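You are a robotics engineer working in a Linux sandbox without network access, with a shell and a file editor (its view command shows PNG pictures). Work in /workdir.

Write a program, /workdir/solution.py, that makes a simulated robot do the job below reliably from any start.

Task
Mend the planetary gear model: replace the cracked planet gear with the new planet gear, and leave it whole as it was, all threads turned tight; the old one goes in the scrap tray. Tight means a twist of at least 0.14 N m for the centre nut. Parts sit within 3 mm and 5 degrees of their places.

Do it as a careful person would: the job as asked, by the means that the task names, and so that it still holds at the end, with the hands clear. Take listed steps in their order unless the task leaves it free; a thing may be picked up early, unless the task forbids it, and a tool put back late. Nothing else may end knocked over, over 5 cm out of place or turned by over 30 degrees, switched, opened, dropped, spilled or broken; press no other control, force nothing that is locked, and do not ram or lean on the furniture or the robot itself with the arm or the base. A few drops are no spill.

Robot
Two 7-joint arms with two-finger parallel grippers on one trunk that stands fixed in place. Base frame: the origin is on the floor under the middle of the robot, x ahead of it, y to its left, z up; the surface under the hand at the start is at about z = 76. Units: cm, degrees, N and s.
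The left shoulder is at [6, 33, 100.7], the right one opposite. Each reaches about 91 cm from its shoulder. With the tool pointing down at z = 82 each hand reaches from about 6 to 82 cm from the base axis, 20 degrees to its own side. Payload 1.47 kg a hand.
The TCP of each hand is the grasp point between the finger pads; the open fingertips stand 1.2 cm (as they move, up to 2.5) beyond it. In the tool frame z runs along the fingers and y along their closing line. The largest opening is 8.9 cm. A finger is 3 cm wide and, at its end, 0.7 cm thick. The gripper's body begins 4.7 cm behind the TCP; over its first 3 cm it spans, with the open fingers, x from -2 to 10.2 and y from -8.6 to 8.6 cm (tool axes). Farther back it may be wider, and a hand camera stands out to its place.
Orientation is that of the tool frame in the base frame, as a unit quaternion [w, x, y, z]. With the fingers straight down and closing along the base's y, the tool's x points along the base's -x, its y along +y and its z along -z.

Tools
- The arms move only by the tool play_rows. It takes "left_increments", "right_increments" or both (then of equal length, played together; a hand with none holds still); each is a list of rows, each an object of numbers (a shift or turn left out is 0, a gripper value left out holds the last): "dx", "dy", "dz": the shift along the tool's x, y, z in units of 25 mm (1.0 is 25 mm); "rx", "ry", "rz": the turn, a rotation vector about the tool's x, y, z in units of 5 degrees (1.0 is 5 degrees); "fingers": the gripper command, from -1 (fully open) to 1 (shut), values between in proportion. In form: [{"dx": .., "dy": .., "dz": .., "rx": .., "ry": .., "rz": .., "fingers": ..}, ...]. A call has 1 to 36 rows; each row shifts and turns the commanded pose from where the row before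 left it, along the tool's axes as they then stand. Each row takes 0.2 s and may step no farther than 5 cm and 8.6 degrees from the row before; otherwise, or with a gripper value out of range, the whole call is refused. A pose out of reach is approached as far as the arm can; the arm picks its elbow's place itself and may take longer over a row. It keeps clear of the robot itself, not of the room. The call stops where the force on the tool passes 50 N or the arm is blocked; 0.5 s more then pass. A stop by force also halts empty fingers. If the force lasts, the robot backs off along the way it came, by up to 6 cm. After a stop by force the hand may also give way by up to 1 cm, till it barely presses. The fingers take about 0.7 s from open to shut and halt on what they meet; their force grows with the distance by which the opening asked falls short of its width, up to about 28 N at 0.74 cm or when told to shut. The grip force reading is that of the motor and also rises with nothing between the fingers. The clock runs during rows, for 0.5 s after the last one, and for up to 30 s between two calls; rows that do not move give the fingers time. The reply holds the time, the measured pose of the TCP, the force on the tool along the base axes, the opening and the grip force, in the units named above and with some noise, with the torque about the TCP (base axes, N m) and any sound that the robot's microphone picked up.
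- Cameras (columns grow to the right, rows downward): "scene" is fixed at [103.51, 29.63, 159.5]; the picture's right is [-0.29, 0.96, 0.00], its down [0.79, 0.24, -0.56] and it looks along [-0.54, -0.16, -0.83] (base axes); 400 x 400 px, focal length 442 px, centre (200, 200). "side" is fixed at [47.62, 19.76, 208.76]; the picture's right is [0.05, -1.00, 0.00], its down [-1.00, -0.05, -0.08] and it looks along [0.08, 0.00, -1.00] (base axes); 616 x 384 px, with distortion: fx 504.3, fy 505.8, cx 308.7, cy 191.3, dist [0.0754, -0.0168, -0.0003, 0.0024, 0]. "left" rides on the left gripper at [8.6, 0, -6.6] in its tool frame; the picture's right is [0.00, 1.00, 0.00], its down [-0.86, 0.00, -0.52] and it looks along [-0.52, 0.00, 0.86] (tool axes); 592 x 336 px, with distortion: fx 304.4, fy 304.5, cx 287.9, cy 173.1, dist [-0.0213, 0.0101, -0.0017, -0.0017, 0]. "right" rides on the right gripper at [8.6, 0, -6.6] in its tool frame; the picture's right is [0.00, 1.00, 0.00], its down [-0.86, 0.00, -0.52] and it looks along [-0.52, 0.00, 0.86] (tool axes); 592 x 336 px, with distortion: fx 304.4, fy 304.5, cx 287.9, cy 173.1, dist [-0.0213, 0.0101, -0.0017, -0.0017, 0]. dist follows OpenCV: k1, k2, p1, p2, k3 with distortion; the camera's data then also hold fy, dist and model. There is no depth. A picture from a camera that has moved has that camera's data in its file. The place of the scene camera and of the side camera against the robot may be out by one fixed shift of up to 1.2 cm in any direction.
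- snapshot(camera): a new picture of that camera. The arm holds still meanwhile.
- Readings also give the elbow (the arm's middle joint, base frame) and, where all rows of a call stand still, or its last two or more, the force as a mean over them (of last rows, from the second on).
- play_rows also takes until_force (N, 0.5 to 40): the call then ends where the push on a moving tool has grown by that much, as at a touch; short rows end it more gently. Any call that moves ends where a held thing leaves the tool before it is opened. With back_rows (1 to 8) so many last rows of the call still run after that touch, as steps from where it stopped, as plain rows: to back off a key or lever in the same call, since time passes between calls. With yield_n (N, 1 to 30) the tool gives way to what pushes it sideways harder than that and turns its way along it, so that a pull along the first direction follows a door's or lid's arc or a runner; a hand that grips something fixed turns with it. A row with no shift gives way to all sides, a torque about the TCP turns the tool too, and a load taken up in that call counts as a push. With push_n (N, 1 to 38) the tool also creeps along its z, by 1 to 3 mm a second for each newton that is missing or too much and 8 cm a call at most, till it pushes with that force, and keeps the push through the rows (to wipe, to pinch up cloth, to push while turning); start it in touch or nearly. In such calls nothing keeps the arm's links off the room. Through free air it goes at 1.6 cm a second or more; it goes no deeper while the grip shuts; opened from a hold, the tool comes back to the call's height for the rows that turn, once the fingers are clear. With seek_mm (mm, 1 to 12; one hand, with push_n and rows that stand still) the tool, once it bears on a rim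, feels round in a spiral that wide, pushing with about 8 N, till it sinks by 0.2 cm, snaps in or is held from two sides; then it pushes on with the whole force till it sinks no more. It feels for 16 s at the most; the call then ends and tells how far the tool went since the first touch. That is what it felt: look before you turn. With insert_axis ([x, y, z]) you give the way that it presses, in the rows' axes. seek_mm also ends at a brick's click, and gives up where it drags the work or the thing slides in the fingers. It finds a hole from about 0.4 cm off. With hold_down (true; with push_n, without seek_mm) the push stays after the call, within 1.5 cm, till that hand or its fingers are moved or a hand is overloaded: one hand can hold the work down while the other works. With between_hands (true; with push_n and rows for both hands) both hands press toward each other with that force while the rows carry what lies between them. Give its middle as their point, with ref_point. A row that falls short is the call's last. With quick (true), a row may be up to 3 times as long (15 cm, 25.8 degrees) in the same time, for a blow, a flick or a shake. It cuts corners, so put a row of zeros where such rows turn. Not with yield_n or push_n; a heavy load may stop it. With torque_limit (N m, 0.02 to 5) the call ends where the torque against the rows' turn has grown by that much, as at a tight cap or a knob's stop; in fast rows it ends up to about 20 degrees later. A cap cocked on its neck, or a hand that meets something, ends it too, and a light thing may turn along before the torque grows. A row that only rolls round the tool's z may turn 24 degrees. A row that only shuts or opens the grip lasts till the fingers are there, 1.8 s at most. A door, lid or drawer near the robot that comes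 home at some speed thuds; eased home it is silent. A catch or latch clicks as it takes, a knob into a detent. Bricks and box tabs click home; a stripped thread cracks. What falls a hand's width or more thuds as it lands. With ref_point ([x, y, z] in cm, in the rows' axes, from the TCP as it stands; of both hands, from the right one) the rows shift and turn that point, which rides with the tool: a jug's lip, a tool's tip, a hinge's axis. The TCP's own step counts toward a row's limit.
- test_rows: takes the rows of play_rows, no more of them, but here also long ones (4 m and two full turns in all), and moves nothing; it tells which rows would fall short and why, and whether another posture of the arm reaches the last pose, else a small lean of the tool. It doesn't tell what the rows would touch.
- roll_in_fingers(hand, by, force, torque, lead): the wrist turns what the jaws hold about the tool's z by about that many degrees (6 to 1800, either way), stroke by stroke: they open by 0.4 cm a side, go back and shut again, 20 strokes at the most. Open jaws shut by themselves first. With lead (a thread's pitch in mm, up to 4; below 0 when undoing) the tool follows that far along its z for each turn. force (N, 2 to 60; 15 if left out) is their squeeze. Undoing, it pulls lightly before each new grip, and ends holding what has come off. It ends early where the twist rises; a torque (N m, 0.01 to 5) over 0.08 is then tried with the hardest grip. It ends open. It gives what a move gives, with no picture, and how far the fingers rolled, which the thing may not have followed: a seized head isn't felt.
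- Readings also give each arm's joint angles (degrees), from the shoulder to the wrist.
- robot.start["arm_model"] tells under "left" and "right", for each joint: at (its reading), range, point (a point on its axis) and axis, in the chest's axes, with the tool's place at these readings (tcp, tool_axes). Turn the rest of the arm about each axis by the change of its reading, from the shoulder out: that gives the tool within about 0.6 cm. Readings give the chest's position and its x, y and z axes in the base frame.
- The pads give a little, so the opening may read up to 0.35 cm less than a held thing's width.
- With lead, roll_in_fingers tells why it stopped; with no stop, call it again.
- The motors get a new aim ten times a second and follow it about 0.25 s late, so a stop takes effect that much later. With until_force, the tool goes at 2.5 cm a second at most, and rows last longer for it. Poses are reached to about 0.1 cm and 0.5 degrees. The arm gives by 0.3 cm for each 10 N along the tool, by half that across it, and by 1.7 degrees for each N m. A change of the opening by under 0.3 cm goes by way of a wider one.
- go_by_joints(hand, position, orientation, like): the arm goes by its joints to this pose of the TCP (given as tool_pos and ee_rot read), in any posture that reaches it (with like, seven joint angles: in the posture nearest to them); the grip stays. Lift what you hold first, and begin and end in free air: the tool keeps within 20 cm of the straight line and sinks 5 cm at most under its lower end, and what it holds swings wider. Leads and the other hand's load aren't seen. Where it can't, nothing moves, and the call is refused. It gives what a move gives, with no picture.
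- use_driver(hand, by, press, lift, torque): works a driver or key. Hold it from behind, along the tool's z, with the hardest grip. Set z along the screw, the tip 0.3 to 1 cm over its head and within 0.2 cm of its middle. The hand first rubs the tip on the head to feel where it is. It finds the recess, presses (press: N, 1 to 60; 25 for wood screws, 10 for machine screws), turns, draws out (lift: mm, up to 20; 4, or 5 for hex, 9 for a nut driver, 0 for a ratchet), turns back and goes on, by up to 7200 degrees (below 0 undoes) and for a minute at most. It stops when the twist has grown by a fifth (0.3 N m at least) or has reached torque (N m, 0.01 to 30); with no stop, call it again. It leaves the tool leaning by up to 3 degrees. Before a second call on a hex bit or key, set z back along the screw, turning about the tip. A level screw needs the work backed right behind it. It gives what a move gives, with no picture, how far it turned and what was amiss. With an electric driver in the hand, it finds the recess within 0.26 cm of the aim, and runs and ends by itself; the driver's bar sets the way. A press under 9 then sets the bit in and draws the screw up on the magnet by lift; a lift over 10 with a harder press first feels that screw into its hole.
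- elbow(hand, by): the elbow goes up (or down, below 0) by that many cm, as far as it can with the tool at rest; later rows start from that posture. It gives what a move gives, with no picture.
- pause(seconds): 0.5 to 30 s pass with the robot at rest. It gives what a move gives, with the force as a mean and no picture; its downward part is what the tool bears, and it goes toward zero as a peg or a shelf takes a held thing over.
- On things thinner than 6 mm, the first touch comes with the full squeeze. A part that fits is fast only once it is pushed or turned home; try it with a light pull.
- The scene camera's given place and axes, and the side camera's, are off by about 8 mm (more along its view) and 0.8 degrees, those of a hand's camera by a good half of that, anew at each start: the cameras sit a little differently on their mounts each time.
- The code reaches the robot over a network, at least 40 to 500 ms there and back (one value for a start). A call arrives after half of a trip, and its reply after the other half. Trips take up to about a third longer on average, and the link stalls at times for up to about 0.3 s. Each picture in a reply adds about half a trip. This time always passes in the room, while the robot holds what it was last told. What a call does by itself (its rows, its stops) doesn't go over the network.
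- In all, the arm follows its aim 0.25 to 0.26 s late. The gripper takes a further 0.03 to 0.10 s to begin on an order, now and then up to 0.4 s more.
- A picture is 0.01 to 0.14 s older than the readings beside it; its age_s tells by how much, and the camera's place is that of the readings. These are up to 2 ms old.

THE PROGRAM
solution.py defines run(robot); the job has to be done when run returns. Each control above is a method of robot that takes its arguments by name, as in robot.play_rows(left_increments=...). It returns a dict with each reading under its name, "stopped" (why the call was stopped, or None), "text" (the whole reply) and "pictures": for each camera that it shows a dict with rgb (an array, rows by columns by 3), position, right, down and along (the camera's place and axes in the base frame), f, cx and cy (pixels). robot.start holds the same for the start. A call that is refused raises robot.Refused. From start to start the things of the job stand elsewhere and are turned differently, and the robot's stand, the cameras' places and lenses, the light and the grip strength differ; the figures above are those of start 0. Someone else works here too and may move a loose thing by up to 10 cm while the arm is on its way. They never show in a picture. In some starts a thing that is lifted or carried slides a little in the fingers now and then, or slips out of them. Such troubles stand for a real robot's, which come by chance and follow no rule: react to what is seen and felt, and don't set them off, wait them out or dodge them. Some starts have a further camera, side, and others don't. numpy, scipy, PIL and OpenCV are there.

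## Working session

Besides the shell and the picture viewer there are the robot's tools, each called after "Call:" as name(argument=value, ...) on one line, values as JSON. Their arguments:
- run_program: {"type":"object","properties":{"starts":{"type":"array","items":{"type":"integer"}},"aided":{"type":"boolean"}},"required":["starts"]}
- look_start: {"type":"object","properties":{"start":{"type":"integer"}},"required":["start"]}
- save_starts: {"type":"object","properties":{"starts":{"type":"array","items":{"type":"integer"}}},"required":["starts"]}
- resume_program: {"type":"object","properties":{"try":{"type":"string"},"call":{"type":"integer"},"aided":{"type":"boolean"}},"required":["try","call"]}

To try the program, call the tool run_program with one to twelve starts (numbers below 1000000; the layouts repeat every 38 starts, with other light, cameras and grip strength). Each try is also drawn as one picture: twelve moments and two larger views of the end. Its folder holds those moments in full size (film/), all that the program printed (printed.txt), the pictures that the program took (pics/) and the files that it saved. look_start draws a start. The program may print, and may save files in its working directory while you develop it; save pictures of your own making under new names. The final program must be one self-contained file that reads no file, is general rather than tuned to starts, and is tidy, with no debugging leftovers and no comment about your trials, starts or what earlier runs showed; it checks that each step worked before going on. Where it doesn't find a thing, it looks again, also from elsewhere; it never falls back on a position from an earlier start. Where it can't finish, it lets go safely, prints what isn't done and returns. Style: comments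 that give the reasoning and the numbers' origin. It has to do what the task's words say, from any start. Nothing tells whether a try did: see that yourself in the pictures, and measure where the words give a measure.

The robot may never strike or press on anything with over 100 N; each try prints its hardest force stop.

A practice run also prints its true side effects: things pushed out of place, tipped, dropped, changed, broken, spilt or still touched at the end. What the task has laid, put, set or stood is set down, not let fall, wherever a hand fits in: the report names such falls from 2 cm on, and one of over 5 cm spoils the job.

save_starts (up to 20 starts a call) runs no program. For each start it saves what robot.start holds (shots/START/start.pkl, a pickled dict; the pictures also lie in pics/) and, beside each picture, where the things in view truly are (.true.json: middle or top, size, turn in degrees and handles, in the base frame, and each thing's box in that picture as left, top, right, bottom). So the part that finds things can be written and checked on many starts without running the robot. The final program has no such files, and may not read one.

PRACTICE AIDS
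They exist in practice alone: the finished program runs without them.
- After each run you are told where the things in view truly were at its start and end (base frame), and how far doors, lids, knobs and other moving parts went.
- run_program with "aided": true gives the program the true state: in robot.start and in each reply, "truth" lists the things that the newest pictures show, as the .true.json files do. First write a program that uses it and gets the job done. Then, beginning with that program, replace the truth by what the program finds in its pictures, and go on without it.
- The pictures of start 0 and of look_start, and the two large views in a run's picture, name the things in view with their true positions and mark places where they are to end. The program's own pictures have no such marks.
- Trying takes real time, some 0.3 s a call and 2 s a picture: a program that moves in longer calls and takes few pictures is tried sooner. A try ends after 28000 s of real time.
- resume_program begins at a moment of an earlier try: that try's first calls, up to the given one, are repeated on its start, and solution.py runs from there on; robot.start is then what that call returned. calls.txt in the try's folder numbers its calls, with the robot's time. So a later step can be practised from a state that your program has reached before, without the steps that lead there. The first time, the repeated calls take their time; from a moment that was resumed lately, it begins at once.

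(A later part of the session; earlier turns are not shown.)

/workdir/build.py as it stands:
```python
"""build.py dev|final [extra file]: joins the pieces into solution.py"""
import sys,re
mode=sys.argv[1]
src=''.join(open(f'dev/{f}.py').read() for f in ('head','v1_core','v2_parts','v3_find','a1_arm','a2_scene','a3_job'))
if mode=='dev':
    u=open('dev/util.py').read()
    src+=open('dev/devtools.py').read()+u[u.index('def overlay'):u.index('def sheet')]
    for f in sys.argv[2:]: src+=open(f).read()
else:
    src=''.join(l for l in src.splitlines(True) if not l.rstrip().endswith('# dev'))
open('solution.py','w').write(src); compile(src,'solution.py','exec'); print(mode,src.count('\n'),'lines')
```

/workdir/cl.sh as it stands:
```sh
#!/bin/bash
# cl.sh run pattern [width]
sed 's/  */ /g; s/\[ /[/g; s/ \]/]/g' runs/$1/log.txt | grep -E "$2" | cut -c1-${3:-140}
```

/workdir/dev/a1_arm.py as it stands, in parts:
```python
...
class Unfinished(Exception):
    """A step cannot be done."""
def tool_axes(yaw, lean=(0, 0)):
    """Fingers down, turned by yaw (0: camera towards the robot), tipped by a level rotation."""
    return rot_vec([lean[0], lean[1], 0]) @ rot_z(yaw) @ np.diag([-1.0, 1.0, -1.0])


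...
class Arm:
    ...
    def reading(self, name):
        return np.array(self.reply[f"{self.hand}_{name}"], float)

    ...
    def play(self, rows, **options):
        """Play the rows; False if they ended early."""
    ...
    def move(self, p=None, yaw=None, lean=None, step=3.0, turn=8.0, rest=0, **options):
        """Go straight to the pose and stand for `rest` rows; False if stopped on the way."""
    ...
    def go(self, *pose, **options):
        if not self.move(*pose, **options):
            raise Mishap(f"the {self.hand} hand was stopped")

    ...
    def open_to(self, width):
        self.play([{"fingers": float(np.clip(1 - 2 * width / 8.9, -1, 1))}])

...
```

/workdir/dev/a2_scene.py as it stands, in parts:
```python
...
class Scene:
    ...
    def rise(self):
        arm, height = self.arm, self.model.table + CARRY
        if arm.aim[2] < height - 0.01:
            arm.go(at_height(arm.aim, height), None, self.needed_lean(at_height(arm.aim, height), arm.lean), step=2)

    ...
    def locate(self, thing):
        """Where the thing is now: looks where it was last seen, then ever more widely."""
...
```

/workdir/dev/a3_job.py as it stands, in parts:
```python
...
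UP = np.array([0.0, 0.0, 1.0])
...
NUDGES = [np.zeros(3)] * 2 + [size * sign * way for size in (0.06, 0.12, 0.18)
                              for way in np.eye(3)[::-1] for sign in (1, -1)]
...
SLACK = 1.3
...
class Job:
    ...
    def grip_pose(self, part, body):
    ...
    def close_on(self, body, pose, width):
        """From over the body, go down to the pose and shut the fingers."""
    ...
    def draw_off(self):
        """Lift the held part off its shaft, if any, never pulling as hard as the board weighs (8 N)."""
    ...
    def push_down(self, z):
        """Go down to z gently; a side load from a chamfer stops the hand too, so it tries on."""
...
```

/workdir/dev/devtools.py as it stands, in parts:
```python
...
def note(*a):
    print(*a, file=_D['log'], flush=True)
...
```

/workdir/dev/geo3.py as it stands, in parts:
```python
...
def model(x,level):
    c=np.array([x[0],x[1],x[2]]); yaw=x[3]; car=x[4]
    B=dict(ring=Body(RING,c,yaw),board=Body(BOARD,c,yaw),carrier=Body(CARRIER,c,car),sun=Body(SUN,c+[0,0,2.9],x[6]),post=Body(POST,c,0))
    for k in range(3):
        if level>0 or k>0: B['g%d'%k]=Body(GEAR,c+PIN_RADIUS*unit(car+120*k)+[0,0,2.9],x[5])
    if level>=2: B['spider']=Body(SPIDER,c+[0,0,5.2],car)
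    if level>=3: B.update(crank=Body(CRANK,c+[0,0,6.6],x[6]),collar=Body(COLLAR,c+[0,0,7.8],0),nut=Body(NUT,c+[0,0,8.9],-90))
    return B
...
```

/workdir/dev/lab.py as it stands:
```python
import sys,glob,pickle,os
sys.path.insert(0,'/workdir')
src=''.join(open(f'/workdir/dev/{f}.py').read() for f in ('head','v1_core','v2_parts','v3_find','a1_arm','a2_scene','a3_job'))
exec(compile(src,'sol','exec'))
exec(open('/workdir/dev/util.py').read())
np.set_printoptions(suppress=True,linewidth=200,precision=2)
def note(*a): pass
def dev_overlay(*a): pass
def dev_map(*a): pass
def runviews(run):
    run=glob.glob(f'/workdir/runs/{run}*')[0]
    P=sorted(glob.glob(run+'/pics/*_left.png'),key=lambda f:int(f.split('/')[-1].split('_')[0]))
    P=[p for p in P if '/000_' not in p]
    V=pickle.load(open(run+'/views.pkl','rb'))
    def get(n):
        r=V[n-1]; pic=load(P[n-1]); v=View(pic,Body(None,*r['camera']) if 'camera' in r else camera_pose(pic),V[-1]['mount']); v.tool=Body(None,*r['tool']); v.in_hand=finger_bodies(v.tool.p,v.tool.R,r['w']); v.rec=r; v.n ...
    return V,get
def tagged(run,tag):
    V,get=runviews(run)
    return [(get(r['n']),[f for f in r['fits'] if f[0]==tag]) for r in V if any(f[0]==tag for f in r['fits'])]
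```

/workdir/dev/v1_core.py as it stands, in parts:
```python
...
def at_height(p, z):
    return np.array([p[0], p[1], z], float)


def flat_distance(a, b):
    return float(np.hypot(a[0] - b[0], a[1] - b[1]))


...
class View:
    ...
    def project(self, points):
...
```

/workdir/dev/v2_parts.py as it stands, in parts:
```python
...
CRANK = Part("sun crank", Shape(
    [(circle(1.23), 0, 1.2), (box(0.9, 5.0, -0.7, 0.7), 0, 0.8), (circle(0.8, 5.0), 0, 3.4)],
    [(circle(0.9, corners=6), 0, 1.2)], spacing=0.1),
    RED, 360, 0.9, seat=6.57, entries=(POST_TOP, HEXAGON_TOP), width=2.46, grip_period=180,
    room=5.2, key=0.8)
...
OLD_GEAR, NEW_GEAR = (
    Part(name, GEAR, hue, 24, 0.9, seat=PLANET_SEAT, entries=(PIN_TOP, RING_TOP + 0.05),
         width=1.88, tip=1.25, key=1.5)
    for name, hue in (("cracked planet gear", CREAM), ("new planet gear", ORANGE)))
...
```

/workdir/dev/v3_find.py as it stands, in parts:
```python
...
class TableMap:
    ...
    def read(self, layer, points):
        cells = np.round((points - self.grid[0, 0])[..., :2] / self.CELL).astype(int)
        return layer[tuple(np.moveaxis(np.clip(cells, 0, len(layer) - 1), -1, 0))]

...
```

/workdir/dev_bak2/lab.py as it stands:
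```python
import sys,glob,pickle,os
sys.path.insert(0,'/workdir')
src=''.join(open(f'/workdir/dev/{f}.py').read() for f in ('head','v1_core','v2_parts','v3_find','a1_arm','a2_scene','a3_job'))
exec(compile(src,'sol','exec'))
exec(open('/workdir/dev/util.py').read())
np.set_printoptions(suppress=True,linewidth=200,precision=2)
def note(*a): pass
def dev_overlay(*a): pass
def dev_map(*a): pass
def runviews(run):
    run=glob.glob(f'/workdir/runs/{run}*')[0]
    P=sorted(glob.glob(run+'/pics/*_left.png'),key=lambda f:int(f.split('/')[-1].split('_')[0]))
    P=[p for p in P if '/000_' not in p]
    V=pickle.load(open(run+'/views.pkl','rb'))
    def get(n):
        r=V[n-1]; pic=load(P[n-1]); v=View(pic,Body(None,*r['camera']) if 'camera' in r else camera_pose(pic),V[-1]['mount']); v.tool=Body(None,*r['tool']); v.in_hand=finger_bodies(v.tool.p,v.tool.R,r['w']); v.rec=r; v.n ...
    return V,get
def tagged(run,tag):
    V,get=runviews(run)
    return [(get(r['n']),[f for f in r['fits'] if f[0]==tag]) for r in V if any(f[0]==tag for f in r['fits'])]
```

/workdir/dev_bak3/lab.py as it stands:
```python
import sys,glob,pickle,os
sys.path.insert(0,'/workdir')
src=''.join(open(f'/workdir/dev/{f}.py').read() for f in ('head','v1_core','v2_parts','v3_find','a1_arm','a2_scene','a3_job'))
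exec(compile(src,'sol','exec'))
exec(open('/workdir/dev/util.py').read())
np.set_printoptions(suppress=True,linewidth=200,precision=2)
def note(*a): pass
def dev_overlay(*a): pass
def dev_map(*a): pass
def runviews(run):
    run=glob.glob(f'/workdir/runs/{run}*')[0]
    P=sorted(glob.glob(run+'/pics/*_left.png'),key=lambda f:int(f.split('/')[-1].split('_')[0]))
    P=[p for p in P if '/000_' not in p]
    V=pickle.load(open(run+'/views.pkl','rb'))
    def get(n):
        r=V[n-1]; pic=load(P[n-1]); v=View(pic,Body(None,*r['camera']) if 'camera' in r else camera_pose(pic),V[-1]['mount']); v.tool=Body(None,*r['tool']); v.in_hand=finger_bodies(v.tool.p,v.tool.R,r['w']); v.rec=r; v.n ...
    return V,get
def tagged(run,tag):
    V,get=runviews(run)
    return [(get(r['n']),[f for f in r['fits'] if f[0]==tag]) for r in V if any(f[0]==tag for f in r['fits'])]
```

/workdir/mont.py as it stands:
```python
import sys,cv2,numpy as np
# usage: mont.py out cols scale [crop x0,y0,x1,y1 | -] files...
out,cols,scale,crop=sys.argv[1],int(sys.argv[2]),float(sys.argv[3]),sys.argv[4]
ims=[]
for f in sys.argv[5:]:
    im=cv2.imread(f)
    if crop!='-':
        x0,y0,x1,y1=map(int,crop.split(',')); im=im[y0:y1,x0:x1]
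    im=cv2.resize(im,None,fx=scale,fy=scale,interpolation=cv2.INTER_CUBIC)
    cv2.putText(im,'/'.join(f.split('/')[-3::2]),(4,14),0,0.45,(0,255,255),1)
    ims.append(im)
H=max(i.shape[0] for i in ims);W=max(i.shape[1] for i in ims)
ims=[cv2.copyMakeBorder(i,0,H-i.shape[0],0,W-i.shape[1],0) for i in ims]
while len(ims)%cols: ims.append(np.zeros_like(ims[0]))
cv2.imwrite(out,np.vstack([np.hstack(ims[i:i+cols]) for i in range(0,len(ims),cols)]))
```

View /workdir/runs/032_start42/film.png

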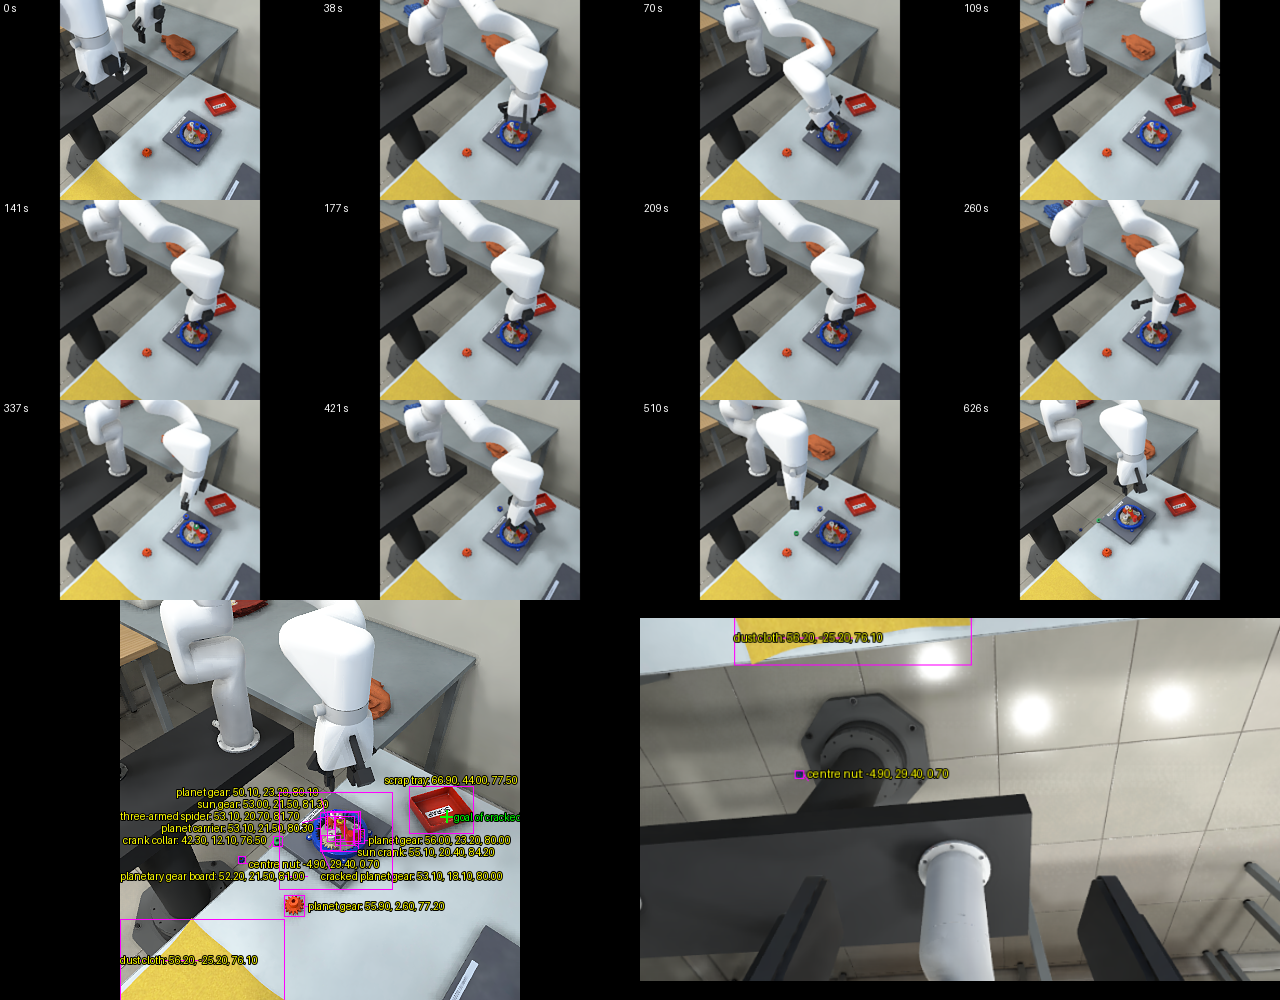

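```bash
cd /workdir; grep -h -A8 "taking the sun crank off t" runs/0{25,26,27,31,32}*/log.txt | grep -E "confirm sun" | sed 's/  */ /g' | awk '{for(i=1;i<=NF;i++) if($i=="tilt") printf "%s ", $(i+1)}'; echo; grep -h -A14 "taking the sun crank off t" runs/0{25,26,27,31,32}*/log.txt | grep -E "^ *grasp" | sed 's/  */ /g' | awk '{for(i=1;i<=NF;i++) if($i=="tilt") printf "%s ", $(i+1)}'; echo; awk '$2>568 && $2<590' runs/032_start42/calls.txt; ls runs/032_start42 | grep -E "^o03[5-9]"; ls runs/032_start42/film
```

```text
1.9 1.2 1.2 1.1 1.2 1.5 1.3 0.8 1.8 1.6 2.3 2.3 1.4 1.5 0.9 2.0 1.2 1.0 1.4 1.6 1.7 2.5 1.1 2.8 1.7 3.0 2.4 1.3 2.3 1.4 3.4 2.9 3.4 2.1 
3.5 2.2 2.5 0.8 1.6 2.7 1.5 1.9 3.4 2.9 2.7 2.7 2.6 2.8 1.5 2.7 2.5 2.2 3.2 3.4 2.5 3.0 3.1 3.2 3.2 3.6 3.0 1.6 2.5 2.8 3.4 4.1 3.1 3.4 
268 568.9 s play_rows
269 569.9 s play_rows
270 571.1 s play_rows
271 571.2 s snapshot
272 574.1 s play_rows
273 577.9 s play_rows
274 579.3 s play_rows
275 580.3 s play_rows
276 581.3 s play_rows
277 582.5 s play_rows
278 585.9 s play_rows
279 587.1 s play_rows
280 588.8 s play_rows
o035_26_fallen_crank_collar.jpg
o037_27_sun_crank.jpg
o038_28_in_hand.jpg
o038_29_grasp_sun_crank.jpg
00_0s.png
01_38s.png
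02_70s.png
03_109s.png
04_141s.png
05_177s.png
06_209s.png
07_260s.png
08_337s.png
09_421s.png
10_510s.png
11_626s.png
```

```bash
cd /workdir; ./cl.sh 032_start7 "." 260 | sed -n '/taking the spider off t/,$p' | grep -v "^ fit\|pose cost" | sed 's/ w [0-9.]* J.*//' | head -75
```

```text
===== taking the spider off t 587.6
 look 41 t 623.0 [53. 18.6 109.] yaw 163 lean [-7. -24.]
 look 42 t 627.1 [61.8 16. 91.] yaw 163 lean [0. 0.]
 model [61.7 16.05 76. -88.83 0.04 -0.08 59.44 1.83] [0.73 0.92 0.75 0.8 0.65 0.68 0.87 0.82 0.91]
 confirm spider [61.69 16.05 81.18] -88.8 tilt 0.2 share 0.92 colour 0.99
 settled 4 [-0.01 0.02 0.04]
grip [61.72 14.73 83.52] 181 [0. -0.] w 5.94 5.9 F [-0.1 0.9 0.]
 look 43 t 642.7 [61.7 14.7 83.5] yaw 181 lean [0. -0.]
 grasp [-0.03 -1.35 2.34] share 0.74 tilt 0.5 off axis [-0.02 -0.02 0.02]
 park [45.8 16. 76.] 181 [-0. -1.]
 carry 16.0 1 [14 14 11 9 6 6]
DROP spider dist 10.0 height 5.0 [51.75 14.76 83.39]
MISHAP taking the spider off dropped on purpose
 straighten [56.2 8.8 -35.8 118.2 6.5 54.1 17.8]
 look 44 t 665.9 [53. 18.7 108.9] yaw 163 lean [-7. -24.]
 changes [[49.3, 16.9, 77.0], [61.3, 16.3, 84.7], [48.3, 45.6, 77.0], [39.1, 1.6, 77.0]] lost at [51.8 16.1 81.4]
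 look 45 t 671.2 [46.3 14.2 91.] yaw 40 lean [0. 0.]
 look 46 t 675.5 [53.1 15.4 91.] yaw 160 lean [0. 0.]
 look 47 t 679.8 [48.6 20.7 91.1] yaw 280 lean [0. 0.]
 examined spider [49.3 16.9 77.] [49.3 16.41 76.92] tilt 21 score 0.9
 rescue cost 12
MISHAP taking the spider off the left hand was stopped
 look 48 t 741.1 [53.2 18.3 108.9] yaw 163 lean [-7. -24.]
 changes [[49.4, 16.9, 77.0], [61.7, 15.4, 80.8], [43.6, 39.3, 77.0], [47.7, 46.8, 77.0]] lost at [49.2 16.3 77.3]
 look 49 t 746.3 [46.3 14.2 90.9] yaw 40 lean [0. 0.]
 look 50 t 750.6 [53.3 15.3 90.9] yaw 160 lean [0. 0.]
 look 51 t 755.0 [48.7 20.5 90.9] yaw 280 lean [0. 0.]
 examined spider [49.4 16.9 77.] [49.28 16.42 76.94] tilt 21 score 0.9
 rescue cost 12
MISHAP taking the spider off the left hand was stopped
 look 52 t 817.8 [53.1 18.4 109.] yaw 163 lean [-7. -24.]
 changes [[49.4, 17.0, 77.0], [61.7, 15.4, 80.8], [44.1, 39.5, 77.0], [49.0, 46.0, 77.0]] lost at [49.2 16.3 77.3]
 look 53 t 823.0 [46.3 14.2 90.9] yaw 40 lean [0. 0.]
 look 54 t 827.3 [53.2 15.4 90.9] yaw 160 lean [0. 0.]
 look 55 t 831.6 [48.7 20.8 91.1] yaw 280 lean [0. 0.]
 examined spider [49.4 17. 77.] [49.29 16.4 76.89] tilt 21 score 0.91
 rescue cost 14
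 settled 4 [-0. 0.02 -0.01]
grip [49.21 15.69 78.29] 4 [-0. 0.] w 7.23 5.96 F [-0.2 0.7 -0.2]
 park [45.8 16. 76.] 217 [9. -12.]
 carry 4.0 228 [5 5 5 5 5 5 5 4 4 4 4]
 touch 0.11
 straighten [53.9 -8.7 -24.9 137.3 -24.3 47.1 82.1]
 look 56 t 907.7 [53.1 18.6 109.1] yaw 163 lean [-7. -24.]
 changes [[46.6, 15.5, 77.0], [61.3, 16.1, 84.7], [48.5, 45.2, 77.0], [32.2, -3.8, 77.0]] lost at [45.8 15.9 77.5]
 look 57 t 913.0 [43.3 13. 91.1] yaw 37 lean [0. 0.]
 look 58 t 917.3 [50.2 13.8 91.] yaw 157 lean [0. 0.]
 look 59 t 921.8 [46. 19.4 91.] yaw 277 lean [0. 0.]
 examined spider [46.6 15.5 77.] [46.02 15.07 75.97] tilt 0 score 0.81
===== scrapping the cracked gear t 921.8
 look 60 t 954.6 [69.5 38.9 90.9] yaw 277 lean [0. 0.]
 confirm scrap tray [69.68 38.86 76.] 105.6 tilt 0.0 share 0.86 colour 0.9
 look 61 t 960.6 [56.8 28.3 109.] yaw 175 lean [-2. -25.]
 look 62 t 965.0 [61.8 12.6 91.] yaw 175 lean [0. 0.]
 model [61.66 16.05 76. -88.81 -0.12 -0.16 58.98 1.83] [0.79 0.96 0.79 0.84 0.78 0.8 0.77 0.84]
 confirm cracked planet gear [61.72 12.68 78.9] -89.0 tilt 0.1 share 0.85 colour 0.97
 settled 5 [-0. 0.02 0.02]
grip [61.71 12.7 82.66] 91 [-0. -0.] w 1.88 1.9 F [0.2 1.2 -0.8]
 look 63 t 982.8 [61.7 12.7 82.7] yaw 91 lean [-0. -0.]
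 grasp [-0.04 -0.01 3.76] share 0.66 tilt 0.3 off axis [-0.05 0.01 -0.]
 carry 27.0 1 [15 15 15 12 9 8 8 8 8 8]
DROP cracked planet gear dist 7.6 height 5.5 [64.61 22.74 85.24]
MISHAP scrapping the cracked gear dropped on purpose
 look 64 t 1002.9 [56.8 28.6 109.] yaw 175 lean [-2. -25.]
 changes [[62.7, 21.0, 79.1], [31.4, -3.7, 77.0]] lost at [64.5 22.8 82.2]
 look 65 t 1008.1 [60. 18.1 91.] yaw 48 lean [0. 0.]
 look 66 t 1012.4 [66.5 20.2 90.9] yaw 168 lean [0. 0.]
 look 67 t 1017.0 [61.4 24.9 91.] yaw 288 lean [0. 0.]
 examined cracked planet gear [62.7 21. 79.1] [64.95 23.1 78.53] tilt 79 score 0.0
 look 68 t 1036.8 [27.6 -3.9 91.3] yaw 5 lean [0. 0.]
 look 69 t 1041.1 [33.7 -6.8 91.3] yaw 125 lean [0. 0.]
 look 70 t 1045.7 [33.2 0. 91.2] yaw 245 lean [0. 0.]
 examined cracked planet gear [31.4 -3.7 77.] [32.65 -4.77 81.09] tilt 121 score 0.0
 look 71 t 1063.5 [62. 19.7 90.9] yaw 50 lean [0. 0.]
 look 72 t 1067.9 [68.4 22.1 91.] yaw 170 lean [0. 0.]
```

```bash
cd /workdir
cat > solution.py <<'E'
def run(robot):
    r = robot.start
    print(r['text'][:700])
    r = robot.pause(seconds=1)
    print(r['left_force'], r['left_moment'], r['left_tool_pos'], r['left_grip_width'])
    robot.snapshot(camera='left'); robot.snapshot(camera='scene')
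E
```

```text
(no output)
```

Call:
resume_program(try="032_start42", call=272)

```text
start 42: the program ran to its end; ended at 574 s after 3 calls; force stops 0; side effects: planet crank is still touched; picture: runs/033_start42/film.png
truly, at the start (base frame, cm): planet carrier middle [66.8, 21.0, 80.3], turned -90.0 degrees; sun gear middle [66.8, 21.0, 81.3], turned -90.0 degrees; planet gear middle [55.9, 2.6, 77.2], turned -27.0 degrees; planet gear middle [69.7, 22.7, 80.0], turned -42.0 degrees; planet gear middle [63.9, 22.7, 80.1], turned 174.0 degrees; three-armed spider middle [66.8, 20.1, 81.7], turned -90.0 degrees; sun crank middle [68.8, 19.8, 84.2], turned -30.0 degrees; crank collar middle [66.8, 21.0, 84.3], turned -90.0 degrees; centre nut middle [66.8, 21.0, 85.6], turned -90.0 degrees; cracked planet gear middle [66.8, 17.6, 80.0], turned 102.0 degrees; scrap tray top [66.9, 44.0, 76.4], turned -120.0 degrees; dust cloth middle [56.2, -25.2, 76.1]
truly, at the end (base frame, cm): planet carrier middle [66.6, 21.1, 80.3], turned -90.0 degrees; sun gear middle [66.6, 21.1, 81.3], turned -90.0 degrees; planet gear middle [55.9, 2.6, 77.2], turned -27.0 degrees; planet gear middle [69.5, 22.8, 80.1], turned -41.0 degrees; planet gear middle [63.7, 22.8, 80.1], turned 174.0 degrees; three-armed spider middle [66.6, 20.3, 81.7], turned -90.0 degrees; sun crank middle [68.6, 20.1, 88.0], turned -29.0 degrees; crank collar middle [53.0, 11.9, 76.5], turned 125.0 degrees; centre nut middle [53.1, 29.8, 76.7], turned 17.0 degrees; cracked planet gear middle [66.6, 17.7, 80.1], turned 102.0 degrees; scrap tray top [66.9, 44.0, 76.4], turned -120.0 degrees; planetary gear board middle [65.8, 21.1, 81.0], turned -90.0 degrees; scrap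 tray middle [66.9, 44.0, 77.5], turned -120.0 degrees; dust cloth middle [56.2, -25.2, 76.1]; cam model middle [103.8, 3.0, 91.0], turned -90.0 degrees
time_s: 571.9
left_tool_pos: [66.62, 21.26, 89.15]
left_ee_rot: [-0.001, 0.966, -0.258, -0.001]
left_force: [-0.2, 0.0, 0.9]
left_moment: [-0.01, 0.0, 0.02]
left_grip_width: 2.46
left_grip_force: 27.7
left_joint angles: [25.3, 33.9, -19.0, 84.5, 11.6, 63.7, -25.7]
left_elbow: [25.09, 25.61, 122.23]
right_tool_pos: [35.98, -36.01, 110.67]
right_ee_rot: [-0.001, 0.999, -0.05, 0.0]
right_force: [0.0, -0.3, 0.0]
right_moment: [0.01, 0.01, 0.0]
right_grip_width: 8.89
right_grip_force: 0.1
right_joint angles: [-6.5, -33.5, 0.4, 124.2, 0.4, 89.3, -0.3]
right_elbow: [-5.65, -31.69, 128.02]
left joints allow a turn about the tool's z of: [160.0, -220.0]
chest position: [0.0, -0.01, 100.69]
chest axes
[0.3, 0.4, 0.3] [-0.04, 0.01, 0.05] [66.61, 21.23, 89.14] 2.46
```

```bash
cd /workdir; P=($(ls runs/032_start7/pics/*_left.png | sort -t/ -k4 -n | grep -v /000_)); python mont.py /tmp/m.png 2 1 - ${P[61]} ${P[62]} ${P[63]} ${P[65]}; awk '$2>975 && $2<1004' runs/032_start7/calls.txt; ./cl.sh 032_start7 "." 200 | sed -n '/look 72 /,$p' | grep -v "^ fit\|pose cost\|look" | head -24
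```

```text
386 976.4 s play_rows
387 977.5 s play_rows
388 978.5 s play_rows
389 979.6 s play_rows
390 980.6 s play_rows
391 981.7 s play_rows
392 982.8 s play_rows
393 982.9 s snapshot
394 986.0 s play_rows
395 989.9 s play_rows
396 991.4 s play_rows
397 992.5 s play_rows
398 993.7 s play_rows
399 995.0 s play_rows
400 996.3 s play_rows
401 997.7 s play_rows
402 999.0 s play_rows
403 1002.9 s play_rows
404 1003.0 s snapshot
 examined cracked planet gear [64.5 22.8 82.2] [64.08 22.15 79.07] tilt 65 score 0.0
 straighten [42.5 30.3 -44.5 95.1 23.4 64.5 101.4]
 sighting cracked planet gear [64.3 22.5 78.1] 0.84
 confirm cracked planet gear [64.14 22.49 78.1] 19.9 tilt 0.0 share 0.64 colour 0.81
 rescue cost 14
MISHAP scrapping the cracked gear the left hand was stopped
 changes [[62.9, 21.4, 79.1], [31.1, -3.8, 77.0]] lost at [64.1 22.5 78.9]
 examined cracked planet gear [62.9 21.4 79.1] [64.6 22.59 78.69] tilt 18 score 0.0
 examined cracked planet gear [31.1 -3.8 77.] [32.47 -5.08 81.32] tilt 135 score 0.0
 examined cracked planet gear [64.1 22.5 78.9] [63.89 22.22 78.99] tilt 74 score 0.0
 straighten [61.7 51.8 -78.1 93.8 51.7 78. 85.8]
 sighting cracked planet gear [64.3 22.5 78.1] 0.88
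 confirm cracked planet gear [64.15 22.48 78.1] 19.8 tilt 0.0 share 0.64 colour 0.82
 rescue cost 16
MISHAP scrapping the cracked gear the left hand was stopped
 changes [[62.4, 21.3, 79.1], [31.4, -3.6, 77.0]] lost at [64.2 22.5 78.9]
 examined cracked planet gear [62.4 21.3 79.1] [63.86 22.11 78.99] tilt 75 score 0.0
 examined cracked planet gear [31.4 -3.6 77.] [32.43 -4.69 81.44] tilt 134 score 0.0
 examined cracked planet gear [64.2 22.5 78.9] [64.23 22.34 79.1] tilt 61 score 0.0
 straighten [58.7 45. -70.6 94.4 44.1 73.7 89.]
 sighting cracked planet gear [64.3 22.5 78.1] 0.85
 confirm cracked planet gear [64.16 22.5 78.1] 20.0 tilt 0.0 share 0.63 colour 0.82
 rescue cost 18
MISHAP scrapping the cracked gear the left hand was stopped
```

View /tmp/m.png

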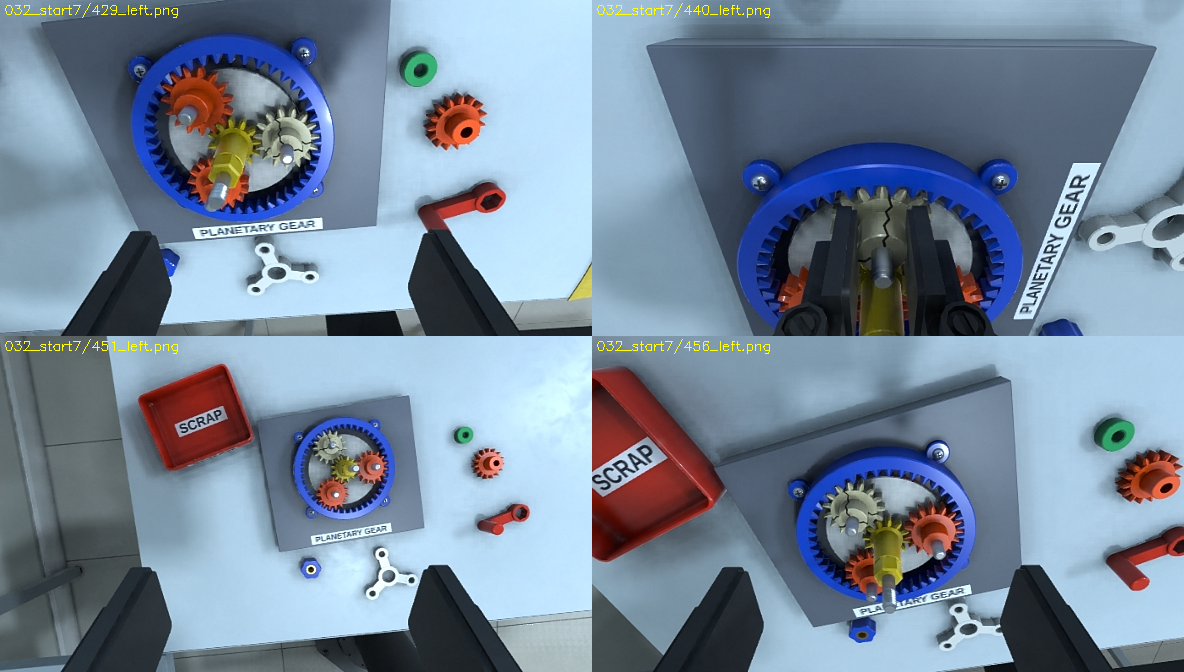

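```bash
cd /workdir; cat > dev/probe_draw.py <<'E'


# ---- practice only: draws a part off its shaft many times and reports what came along (needs aided)
_steps = Job.steps
def truth(job):
    r = job.scene.robot.snapshot(camera='left')
    out = {}
    for t in r.get('truth', []):
        c = t.get('centre')
        if c and flat_distance(c, job.model.axis) < 7 and 'board' not in t['name']:
            out.setdefault(t['name'].split()[-1] if 'cracked' not in t['name'] and 'sun g' not in t['name'] else t['name'][:5], []).append((c[2], t.get('tilt')))
    return ' '.join('%s %s' % (k, ','.join('%.1f/%s' % v for v in vs)) for k, vs in out.items())
def cycles(job, part, count):
    def step():
        arm, scene = job.arm, job.scene
        rng = np.random.default_rng(1)
        body = scene.locate(part)
        p, yaw, lean = job.grip_pose(part, body)
        job.close_on(body, (p, yaw, lean), part.width)
        note('REST', truth(job))
        lift = part.entries[0] + 0.4 - part.seat
        for k in range(count):
            off = rng.normal(size=2) * (0.0 if k < 3 else 0.06)
            arm.open_to(part.width + SLACK)
            arm.go(p + tool_axes(yaw) @ [off[0], off[1], 0], yaw, lean, rest=1)
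            arm.open_to(0)
            arm.play([{}] * 3)
            F, M = arm.reading('force') @ arm.R, arm.reading('moment') @ arm.R
            start = arm.aim
            ok = arm.move(start + lift * UP, step=0.4, until_force=5)
            note('DRAW', part.name[:9], off.round(2), 'F', F.round(1), 'M', M.round(2), ok, 'F2', (arm.reading('force') @ arm.R).round(1), truth(job))
            short = job.push_down(start[2])
            if short > 0.3:
                note('NOT BACK', short)
                for dx, dy, turn in NUDGES[2:]:
                    arm.go(arm.aim + 0.3 * UP); arm.go(at_height(p + [dx, dy, 0], arm.aim[2]), yaw + np.degrees(turn / part.key), rest=1)
                    if job.push_down(start[2]) < 0.3: break
                else:
                    raise Unfinished('probe')
        arm.open_to(part.width + SLACK); scene.rise()
        return True
    return ('probe ' + part.name, step)
def steps(self):
    s = _steps(self)
    return s[:4] + [cycles(self, CRANK, 14)] + s[4:6] + [cycles(self, OLD_GEAR, 20)]
Job.steps = steps
E
python build.py dev dev/probe_draw.py
```

```text
dev 2063 lines
```

Call:
run_program(starts=[42], aided=true)

```text
start 42: the program ran to its end; ended at 935 s after 571 calls; force stops 0; side effects: none; picture: runs/034_start42/film.png
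truly, at the start (base frame, cm): planet carrier middle [66.8, 21.0, 80.3], turned -90.0 degrees; sun gear middle [66.8, 21.0, 81.3], turned -90.0 degrees; planet gear middle [55.9, 2.6, 77.2], turned -27.0 degrees; planet gear middle [69.7, 22.7, 80.0], turned -42.0 degrees; planet gear middle [63.9, 22.7, 80.1], turned 174.0 degrees; three-armed spider middle [66.8, 20.1, 81.7], turned -90.0 degrees; sun crank middle [68.8, 19.8, 84.2], turned -30.0 degrees; crank collar middle [66.8, 21.0, 84.3], turned -90.0 degrees; centre nut middle [66.8, 21.0, 85.6], turned -90.0 degrees; cracked planet gear middle [66.8, 17.6, 80.0], turned 102.0 degrees; scrap tray top [66.9, 44.0, 76.4], turned -120.0 degrees; dust cloth middle [56.2, -25.2, 76.1]
truly, at the end (base frame, cm): planet carrier middle [66.7, 21.0, 80.3], turned -89.0 degrees; sun gear middle [66.7, 21.0, 81.3], turned -86.0 degrees; planet gear middle [55.9, 2.6, 77.2], turned -27.0 degrees; planet gear middle [69.6, 22.7, 80.1], turned -44.0 degrees; planet gear middle [63.8, 22.6, 80.1], turned 171.0 degrees; three-armed spider middle [66.8, 2.6, 76.5], turned -91.0 degrees; sun crank middle [51.0, 21.5, 77.7], turned -26.0 degrees; crank collar middle [53.1, 30.2, 76.5], turned -91.0 degrees; centre nut middle [72.8, 35.2, 76.7], turned 147.0 degrees; cracked planet gear middle [66.8, 17.6, 80.1], turned 100.0 degrees; scrap tray top [66.9, 44.0, 76.4], turned -120.0 degrees; planetary gear board middle [65.9, 21.0, 81.0], turned -90.0 degrees; scrap tray middle [66.9, 44.0, 77.5], turned -120.0 degrees; dust cloth middle [56.2, -25.2, 76.1]
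The gear model is mended.
```

```bash
cd /workdir; ./cl.sh 034_start42 "REST|DRAW|NOT BACK" 250 | sed 's/DRAW //; s/\/None//g'
```

```text
REST carrier 80.3/0 sun g 81.3/0 gear 80.0/0,80.1/0 spider 81.7/0 crank 84.2/2 crack 80.1/0
sun crank [0. 0.] F [-0.3 -0.2 -0.7] M [0.01 -0.04 -0.03] True F2 [-0.3 0.1 0.] carrier 80.3/0 sun g 81.3/0 gear 80.1/0,80.1/0 spider 81.7/0 crank 88.1/2 crack 80.1/0
NOT BACK 0.9682935585031487
sun crank [0. -0.] F [0.1 -0.5 0.6] M [-0.03 0.01 -0.01] True F2 [-1.1 0.5 -0.4] carrier 80.3/0 sun g 81.3/0 gear 80.1/0,80.1/0 spider 81.7/0 crank 88.1/4 crack 80.1/0
sun crank [0. 0.] F [0.4 -0.7 -0.9] M [0.02 0.06 0.] True F2 [0.2 -0.3 -0.3] carrier 80.3/0 sun g 81.3/0 gear 80.1/0,80.1/0 spider 81.7/0 crank 88.1/4 crack 80.1/0
sun crank [-0.03 0.03] F [-1. 0.3 0.] M [-0. 0.01 0.03] True F2 [0.3 0.3 0.5] carrier 80.3/0 sun g 81.3/0 gear 80.1/0,80.1/0 spider 81.7/0 crank 88.1/3 crack 80.1/0
sun crank [0.02 0.02] F [-2.3 -0.3 -1.2] M [-0.04 -0.03 0.01] True F2 [-0.1 0.5 0.7] carrier 80.3/0 sun g 81.3/0 gear 80.1/0,80.1/0 spider 81.7/0 crank 88.3/4 crack 80.1/0
sun crank [0. 0.03] F [0.9 0.3 0.2] M [-0.04 0.03 -0.] True F2 [0.7 -0.4 0.3] carrier 80.3/0 sun g 85.2/0 gear 80.1/0,80.1/0 spider 84.3/0 crank 88.3/5 crack 80.1/0
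sun crank [-0.04 -0.01] F [0.1 -0.2 -0.3] M [-0.03 -0.01 0.] True F2 [0.6 -0.9 0.2] carrier 80.3/0 sun g 85.2/1 gear 80.1/0,80.1/0 spider 84.2/1 crank 88.2/5 crack 80.1/0
sun crank [-0.03 0.04] F [-0.1 -0.4 -0.3] M [0.03 -0.01 -0.01] True F2 [-0.2 -0.3 0.8] carrier 80.3/0 sun g 81.3/0 gear 80.0/0,80.1/0 spider 81.7/0 crank 88.3/5 crack 80.1/0
sun crank [0. -0.02] F [-0.2 -0.9 -0.9] M [0.02 0.03 0.02] True F2 [0.1 -0.9 0.6] carrier 80.3/0 sun g 81.3/0 gear 80.1/0,80.1/0 spider 81.7/0 crank 88.3/5 crack 80.1/0
sun crank [-0.05 -0.02] F [-1.1 -0.4 -1.3] M [0.03 0.05 0.03] True F2 [1.4 0.1 0.8] carrier 80.3/0 sun g 85.2/1 gear 80.1/0,80.1/0 spider 84.3/1 crank 88.3/12 crack 80.1/0
sun crank [0. -0.02] F [-0.1 1. -0.7] M [-0.05 -0.01 -0.01] True F2 [-0.3 1.1 0.4] carrier 80.3/0 sun g 81.3/0 gear 80.1/0,80.1/0 spider 81.7/0 crank 88.4/13 crack 80.1/0
sun crank [0.08 0.06] F [-0.7 -0.4 -0.7] M [-0.01 0. 0.03] True F2 [0.2 0.3 0.6] carrier 80.3/0 sun g 81.3/0 gear 80.1/0,80.1/0 spider 81.7/0 crank 88.4/13 crack 80.1/0
sun crank [-0.16 -0.11] F [0.9 1.8 1.] M [-0.08 0.01 0.01] True F2 [0.5 -0.5 -0.1] carrier 80.3/0 sun g 82.3/0 gear 80.1/0,80.0/0 spider 81.7/0 crank 88.3/13 crack 80.0/0
NOT BACK 1.2182935585031487
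sun crank [-0.01 -0.03] F [0.5 -0.2 -0.4] M [-0.01 0.01 -0.01] True F2 [-0.4 -0.3 -0.5] carrier 80.3/0 sun g 81.3/0 gear 80.1/0,80.1/0 spider 81.7/0 crank 88.0/22 crack 80.1/0
REST carrier 80.3/0 sun g 81.3/0 gear 80.0/0,80.0/0 crack 80.0/1
cracked p [0. 0.] F [-0.4 -0.1 -0.1] M [-0.02 -0. 0.02] True F2 [0.3 1. 0.2] carrier 80.3/0 sun g 81.3/0 gear 80.0/0,80.0/0 crack 84.1/0
cracked p [0. -0.] F [0.3 -0.4 0.8] M [-0. 0.02 -0.02] True F2 [-0. 0.2 0.5] carrier 80.3/0 sun g 81.3/0 gear 80.0/0,80.0/0 crack 84.0/0
cracked p [0. 0.] F [-0. 0.5 -0.1] M [-0.03 -0.03 -0.] True F2 [0.8 -0.2 -0.7] carrier 80.3/0 sun g 81.3/0 gear 80.0/0,80.0/0 crack 84.2/0
cracked p [-0.03 0.03] F [-0.5 0.9 0.5] M [0. -0.01 -0.] True F2 [-0.4 0.6 -0.1] carrier 80.3/0 sun g 81.3/0 gear 80.0/0,80.0/0 crack 84.0/1
cracked p [0.02 0.02] F [-0.3 0.6 0.5] M [-0.03 -0. 0.03] True F2 [0.7 -0.7 0.2] carrier 80.3/0 sun g 81.3/0 gear 80.0/0,80.0/0 crack 84.0/0
NOT BACK 0.9631422028197676
cracked p [0. 0.03] F [-0.4 0.2 0.1] M [-0.04 -0.02 -0.02] True F2 [-0. -0.2 0.3] carrier 80.3/0 sun g 81.3/0 gear 80.0/0,80.0/0 crack 84.2/1
NOT BACK 0.8731422028197642
cracked p [-0.04 -0.01] F [0.1 0.5 -0.2] M [-0. 0. 0.01] True F2 [0.2 -0.3 0.1] carrier 80.3/0 sun g 81.3/0 gear 80.0/0,80.0/0 crack 84.2/1
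cracked p [-0.03 0.04] F [0.6 0.4 -0.2] M [0. 0.01 0.02] True F2 [1.1 0.5 0.3] carrier 80.3/0 sun g 81.3/0 gear 80.0/0,80.0/0 crack 83.9/0
NOT BACK 1.0431422028197659
cracked p [0. -0.02] F [0.7 -0.6 -0.4] M [0.04 -0.02 -0.06] True F2 [-0.5 -0.1 0.1] carrier 80.3/0 sun g 81.3/0 gear 80.0/0,80.0/0 crack 84.1/1
cracked p [-0.05 -0.02] F [0.3 0.7 0.9] M [0.01 -0.01 -0.] True F2 [-0.3 -0.2 -0.4] carrier 80.3/0 sun g 81.3/0 gear 80.0/0,80.0/0 crack 83.9/1
NOT BACK 1.0231422028197699
cracked p [0. -0.02] F [-0.9 -0.3 0.1] M [-0. 0.06 0.02] True F2 [-0.5 -0.3 0.1] carrier 80.3/0 sun g 81.3/0 gear 80.0/0,80.0/0 crack 84.1/0
cracked p [0.08 0.06] F [-0.9 0.9 0.1] M [0.01 -0.01 0.03] True F2 [-0.1 -0.2 0.2] carrier 80.3/0 sun g 81.3/0 gear 80.0/0,80.1/0 crack 84.1/1
cracked p [-0.16 -0.11] F [-0.2 -0. 0.1] M [-0.01 -0.02 0.02] True F2 [0.6 -0.3 -0.2] carrier 80.3/0 sun g 81.3/0 gear 80.0/0,80.0/0 crack 84.0/1
cracked p [-0.01 -0.03] F [-0.4 0.4 -0.1] M [-0.02 -0.02 0.01] True F2 [0.1 -0.9 0.3] carrier 80.4/0 sun g 81.3/0 gear 80.0/0,80.0/0 crack 84.1/1
cracked p [0.01 0.01] F [-0.3 0.1 -0.3] M [-0.05 -0.02 -0.02] True F2 [-0.4 -0.4 0.8] carrier 80.3/0 sun g 81.3/0 gear 80.0/0,80.0/0 crack 84.0/1
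cracked p [0.13 -0.07] F [-0.1 -0.1 -0.2] M [0.01 0.02 0.03] True F2 [0.6 -0.5 -0.7] carrier 80.4/0 sun g 81.3/0 gear 80.0/0,80.0/0 crack 84.0/1
cracked p [-0.02 0.12] F [-0.1 0.4 -0.4] M [0.03 -0.02 -0.01] True F2 [-0.6 -1.2 -1.] carrier 80.4/0 sun g 81.3/0 gear 80.0/0,80.0/0 crack 84.0/0
cracked p [0.04 0.04] F [0.5 -0.4 -0.2] M [-0.01 -0.04 -0.01] True F2 [-0.4 -0.1 0.1] carrier 80.3/0 sun g 81.3/0 gear 80.0/0,80.0/0 crack 84.1/0
cracked p [-0.03 -0.1] F [0.7 -0.2 0.9] M [-0.03 -0.02 -0.] True F2 [-0.3 -0.4 0.5] carrier 80.4/0 sun g 81.3/0 gear 80.0/0,80.0/0 crack 84.1/0
NOT BACK 0.9131422028197704
cracked p [0.01 0.01] F [1. -0.7 -0.3] M [0.02 -0.03 0.04] True F2 [-0.1 0.4 0.2] carrier 80.4/0 sun g 81.3/0 gear 80.0/0,80.0/0 crack 84.2/0
```

```bash
cd /workdir
./cl.sh 032_start43 "." 200 | sed -n '/screwing the nut on t/,$p' | grep -v "^ fit\|pose cost\|look\|settled\|carry\|model \[\|twist" | head -64
```

```text
===== screwing the nut on t 2297.0
 confirm centre nut [60.74 31.23 76.03] 32.3 tilt 0.0 share 0.91 colour 0.77
grip [60.82 31.17 78.75] 152 [-0. -0.] w 2.6 2.59 F [-0.5 0.2 -0.8]
 grasp [-0.03 0.01 2.72] share 0.56 tilt 0.0 off axis 
DROP centre nut dist 5.8 height 9.4 [64.89 21.37 88.1]
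MISHAP screwing the nut on dropped on purpose
 straighten [36.5 31.9 -32.8 87.9 18.5 65.8 45.4]
 changes [[64.9, 21.4, 80.9]] lost at [64.8 21.3 86.]
 examined centre nut [64.9 21.4 80.9] [64.79 21.31 81.32] tilt 179 score 0.83
 rescue cost 105
grip [65.37 21.75 82.11] 219 [-16. 19.] w 2.77 2.66 F [0.5 -0.4 0.]
 park [51.8 17.7 76.] 222 [33. -37.]
 touch 0.29
 straighten [110.1 10. -74.7 134. -57.5 47.8 120.]
 changes [[52.1, 16.8, 77.0]] lost at [51.9 17.7 77.7]
 examined centre nut [52.1 16.8 77.] [52.6 17.35 77.25] tilt 77 score 0.71
 rescue cost 4
grip [51.57 16.52 79.12] 41 [16. -19.] w 2.8 2.87 F [-0.7 -0.3 0.1]
 park [51.8 17.7 76.] 222 [33. -37.]
 touch 0.94
 straighten [51.4 3.1 -13.5 133.1 -64.6 55.6 124.6]
 changes [[52.6, 18.4, 77.0]] lost at [51.8 17.8 77.6]
 examined centre nut [52.6 18.4 77.] [52.15 17.95 75.95] tilt 2 score 0.91
grip [52.1 17.95 78.78] 301 [0. 0.] w 2.6 2.59 F [0.6 -0.9 -0.9]
 grasp [-0.03 0.01 2.75] share 0.49 tilt 0.0 off axis 
 slide px 0.79 share 0.75 w 2.59
 stage centre nut 0 [0. 0. 0.] short -0.04 off(tool) [-0.08 -0.03] F [-0.5 0.8 0.2]
 turned 271 181 w 2.59 F [0.2 0.6 -0.8] M -0.02 dp [-0.06 0. -0.54]
 pull True
 turned 181 91 w 2.59 F [-1.5 0.8 4.2] M -0.01 dp [0.02 -0.06 -0.4]
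 pull True
 turned 91 4 w 2.59 F [-3.4 0.2 8.3] M -0.02 dp [0.05 -0.1 -0.02]
 pull True
MISHAP screwing the nut on the nut's thread does not catch
 park [51.8 17.7 76.] 16 [-0. -0.]
 touch -0.01
 straighten [-23.6 7.8 43. 120. -6.3 53.7 -141.6]
 confirm centre nut [51.9 17.73 76.03] 14.9 tilt 0.0 share 0.88 colour 0.8
grip [51.87 17.79 78.7] 195 [0. -0.] w 2.6 2.59 F [0.5 -0.1 -0.1]
 grasp [-0.03 0.01 2.67] share 0.48 tilt 0.0 off axis 
 slide px 0.97 share 0.7 w 2.59
 stage centre nut 0 [0. 0. 0.] short 0.04 off(tool) [0.02 0.] F [-0.8 0.4 0.2]
 turned 269 179 w 2.59 F [0.2 -0.6 -1.] M -0.03 dp [-0.04 0. -0.44]
 pull True
 turned 179 89 w 2.59 F [0. -1.8 3.4] M -0.01 dp [-0.01 0. -0.41]
 pull True
 turned 89 4 w 2.59 F [0.4 -0.8 4.8] M -0.02 dp [0. 0.02 -0.19]
 pull True
MISHAP screwing the nut on the nut's thread does not catch
 park [51.8 14.2 76.] -1 [-0. 0.]
 touch -0.19
 straighten [-30.4 13. 55.3 117. -12.9 56.1 -149.5]
 confirm centre nut [51.78 14.27 76.03] -1.7 tilt 0.0 share 0.97 colour 0.8
grip [51.75 14.28 78.63] 178 [-0. -0.] w 2.6 2.59 F [-0.5 -0.4 -0.8]
 grasp [-0.01 0.01 2.6] share 0.49 tilt 0.0 off axis 
 slide px 0.99 share 0.74 w 2.59
 stage centre nut 0 [0. 0. 0.] short 0.54 off(tool) [-0.06 0.18] F [-1.2 -0.3 0.1]
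 stage centre nut 0 [0. 0. 0.] short -0.08 off(tool) [-0.07 0.05] F [0.8 0.1 0.9]
 turned 274 184 w 2.59 F [0.1 -0.1 0.3] M -0.03 dp [0.05 -0.05 -0.6]
 pull True
 turned 184 94 w 2.59 F [-1. 0.8 3.6] M 0.0 dp [0.03 -0.05 -0.39]
 pull True
 turned 94 4 w 2.59 F [-3.9 2.4 9.2] M 0.01 dp [0.01 -0.08 0.01]
 pull True
```

```bash
cd /workdir; ls runs/032_start43 | grep -i "centre_nut" | tr '\n' ' '; python - <<'E'
exec(open('/workdir/dev/lab.py').read())
T=tagged('032_start43','centre nut')
print([(v.n, f[0][1].round(1).tolist()) for v,f in T])
tiles=[]
for v,f in T:
    c=v.project(f[0][1]+[0,0,1.0]).astype(int)
    im=np.pad(v.rgb,((40,40),(40,40),(0,0)))[c[1]:c[1]+80,c[0]:c[0]+80]
    im=cv2.resize(im[:,:,::-1].astype(np.uint8),None,fx=2.5,fy=2.5,interpolation=cv2.INTER_CUBIC)
    cv2.putText(im,str(v.n),(2,14),0,0.5,(0,0,255),1); tiles.append(im)
while len(tiles)%6: tiles.append(tiles[0]*0)
cv2.imwrite('/tmp/m.png',np.vstack([np.hstack(tiles[i:i+6]) for i in range(0,len(tiles),6)]))
E
```

```text
o015_9_centre_nut.jpg o016_11_grasp_centre_nut.jpg o018_12_fallen_centre_nut.jpg o019_13_fallen_centre_nut.jpg o020_14_fallen_centre_nut.jpg o022_15_fallen_centre_nut.jpg o023_16_fallen_centre_nut.jpg o024_17_fallen_centre_nut.jpg o026_18_fallen_centre_nut.jpg o027_19_fallen_centre_nut.jpg o028_20_fallen_centre_nut.jpg o161_136_centre_nut.jpg o162_138_grasp_centre_nut.jpg o164_139_fallen_centre_nut.jpg o165_140_fallen_centre_nut.jpg o166_141_fallen_centre_nut.jpg o168_142_fallen_centre_nut.jpg o169_143_fallen_centre_nut.jpg o170_144_fallen_centre_nut.jpg o172_145_fallen_centre_nut.jpg o173_146_fallen_centre_nut.jpg o174_147_fallen_centre_nut.jpg o175_149_grasp_centre_nut.jpg o178_151_centre_nut.jpg o179_153_grasp_centre_nut.jpg o182_155_centre_nut.jpg o183_157_grasp_centre_nut.jpg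 o186_159_centre_nut.jpg o187_161_grasp_centre_nut.jpg o190_163_centre_nut.jpg o191_165_grasp_centre_nut.jpg o194_167_centre_nut.jpg o195_169_grasp_centre_nut.jpg o198_171_centre_nut.jpg o199_173_grasp_centre_nut.jpg o202_175_centre_nut.jpg o203_177_grasp_centre_nut.jpg o206_180_centre_nut.jpg o207_182_grasp_centre_nut.jpg [(15, [66.8, 16.0, 85.0]), (161, [60.7, 31.2, 76.0]), (178, [51.9, 17.7, 76.0]), (182, [51.8, 14.3, 76.0]), (186, [53.1, 6.7, 76.0]), (190, [51.8, 18.2, 76.0]), (194, [53.2, 6.6, 76.0]), (198, [51.8, 13.6, 76.0]), (202, [53.1, 6.7, 76.0]), (206, [66.8, 16.0, 84.8])]
```

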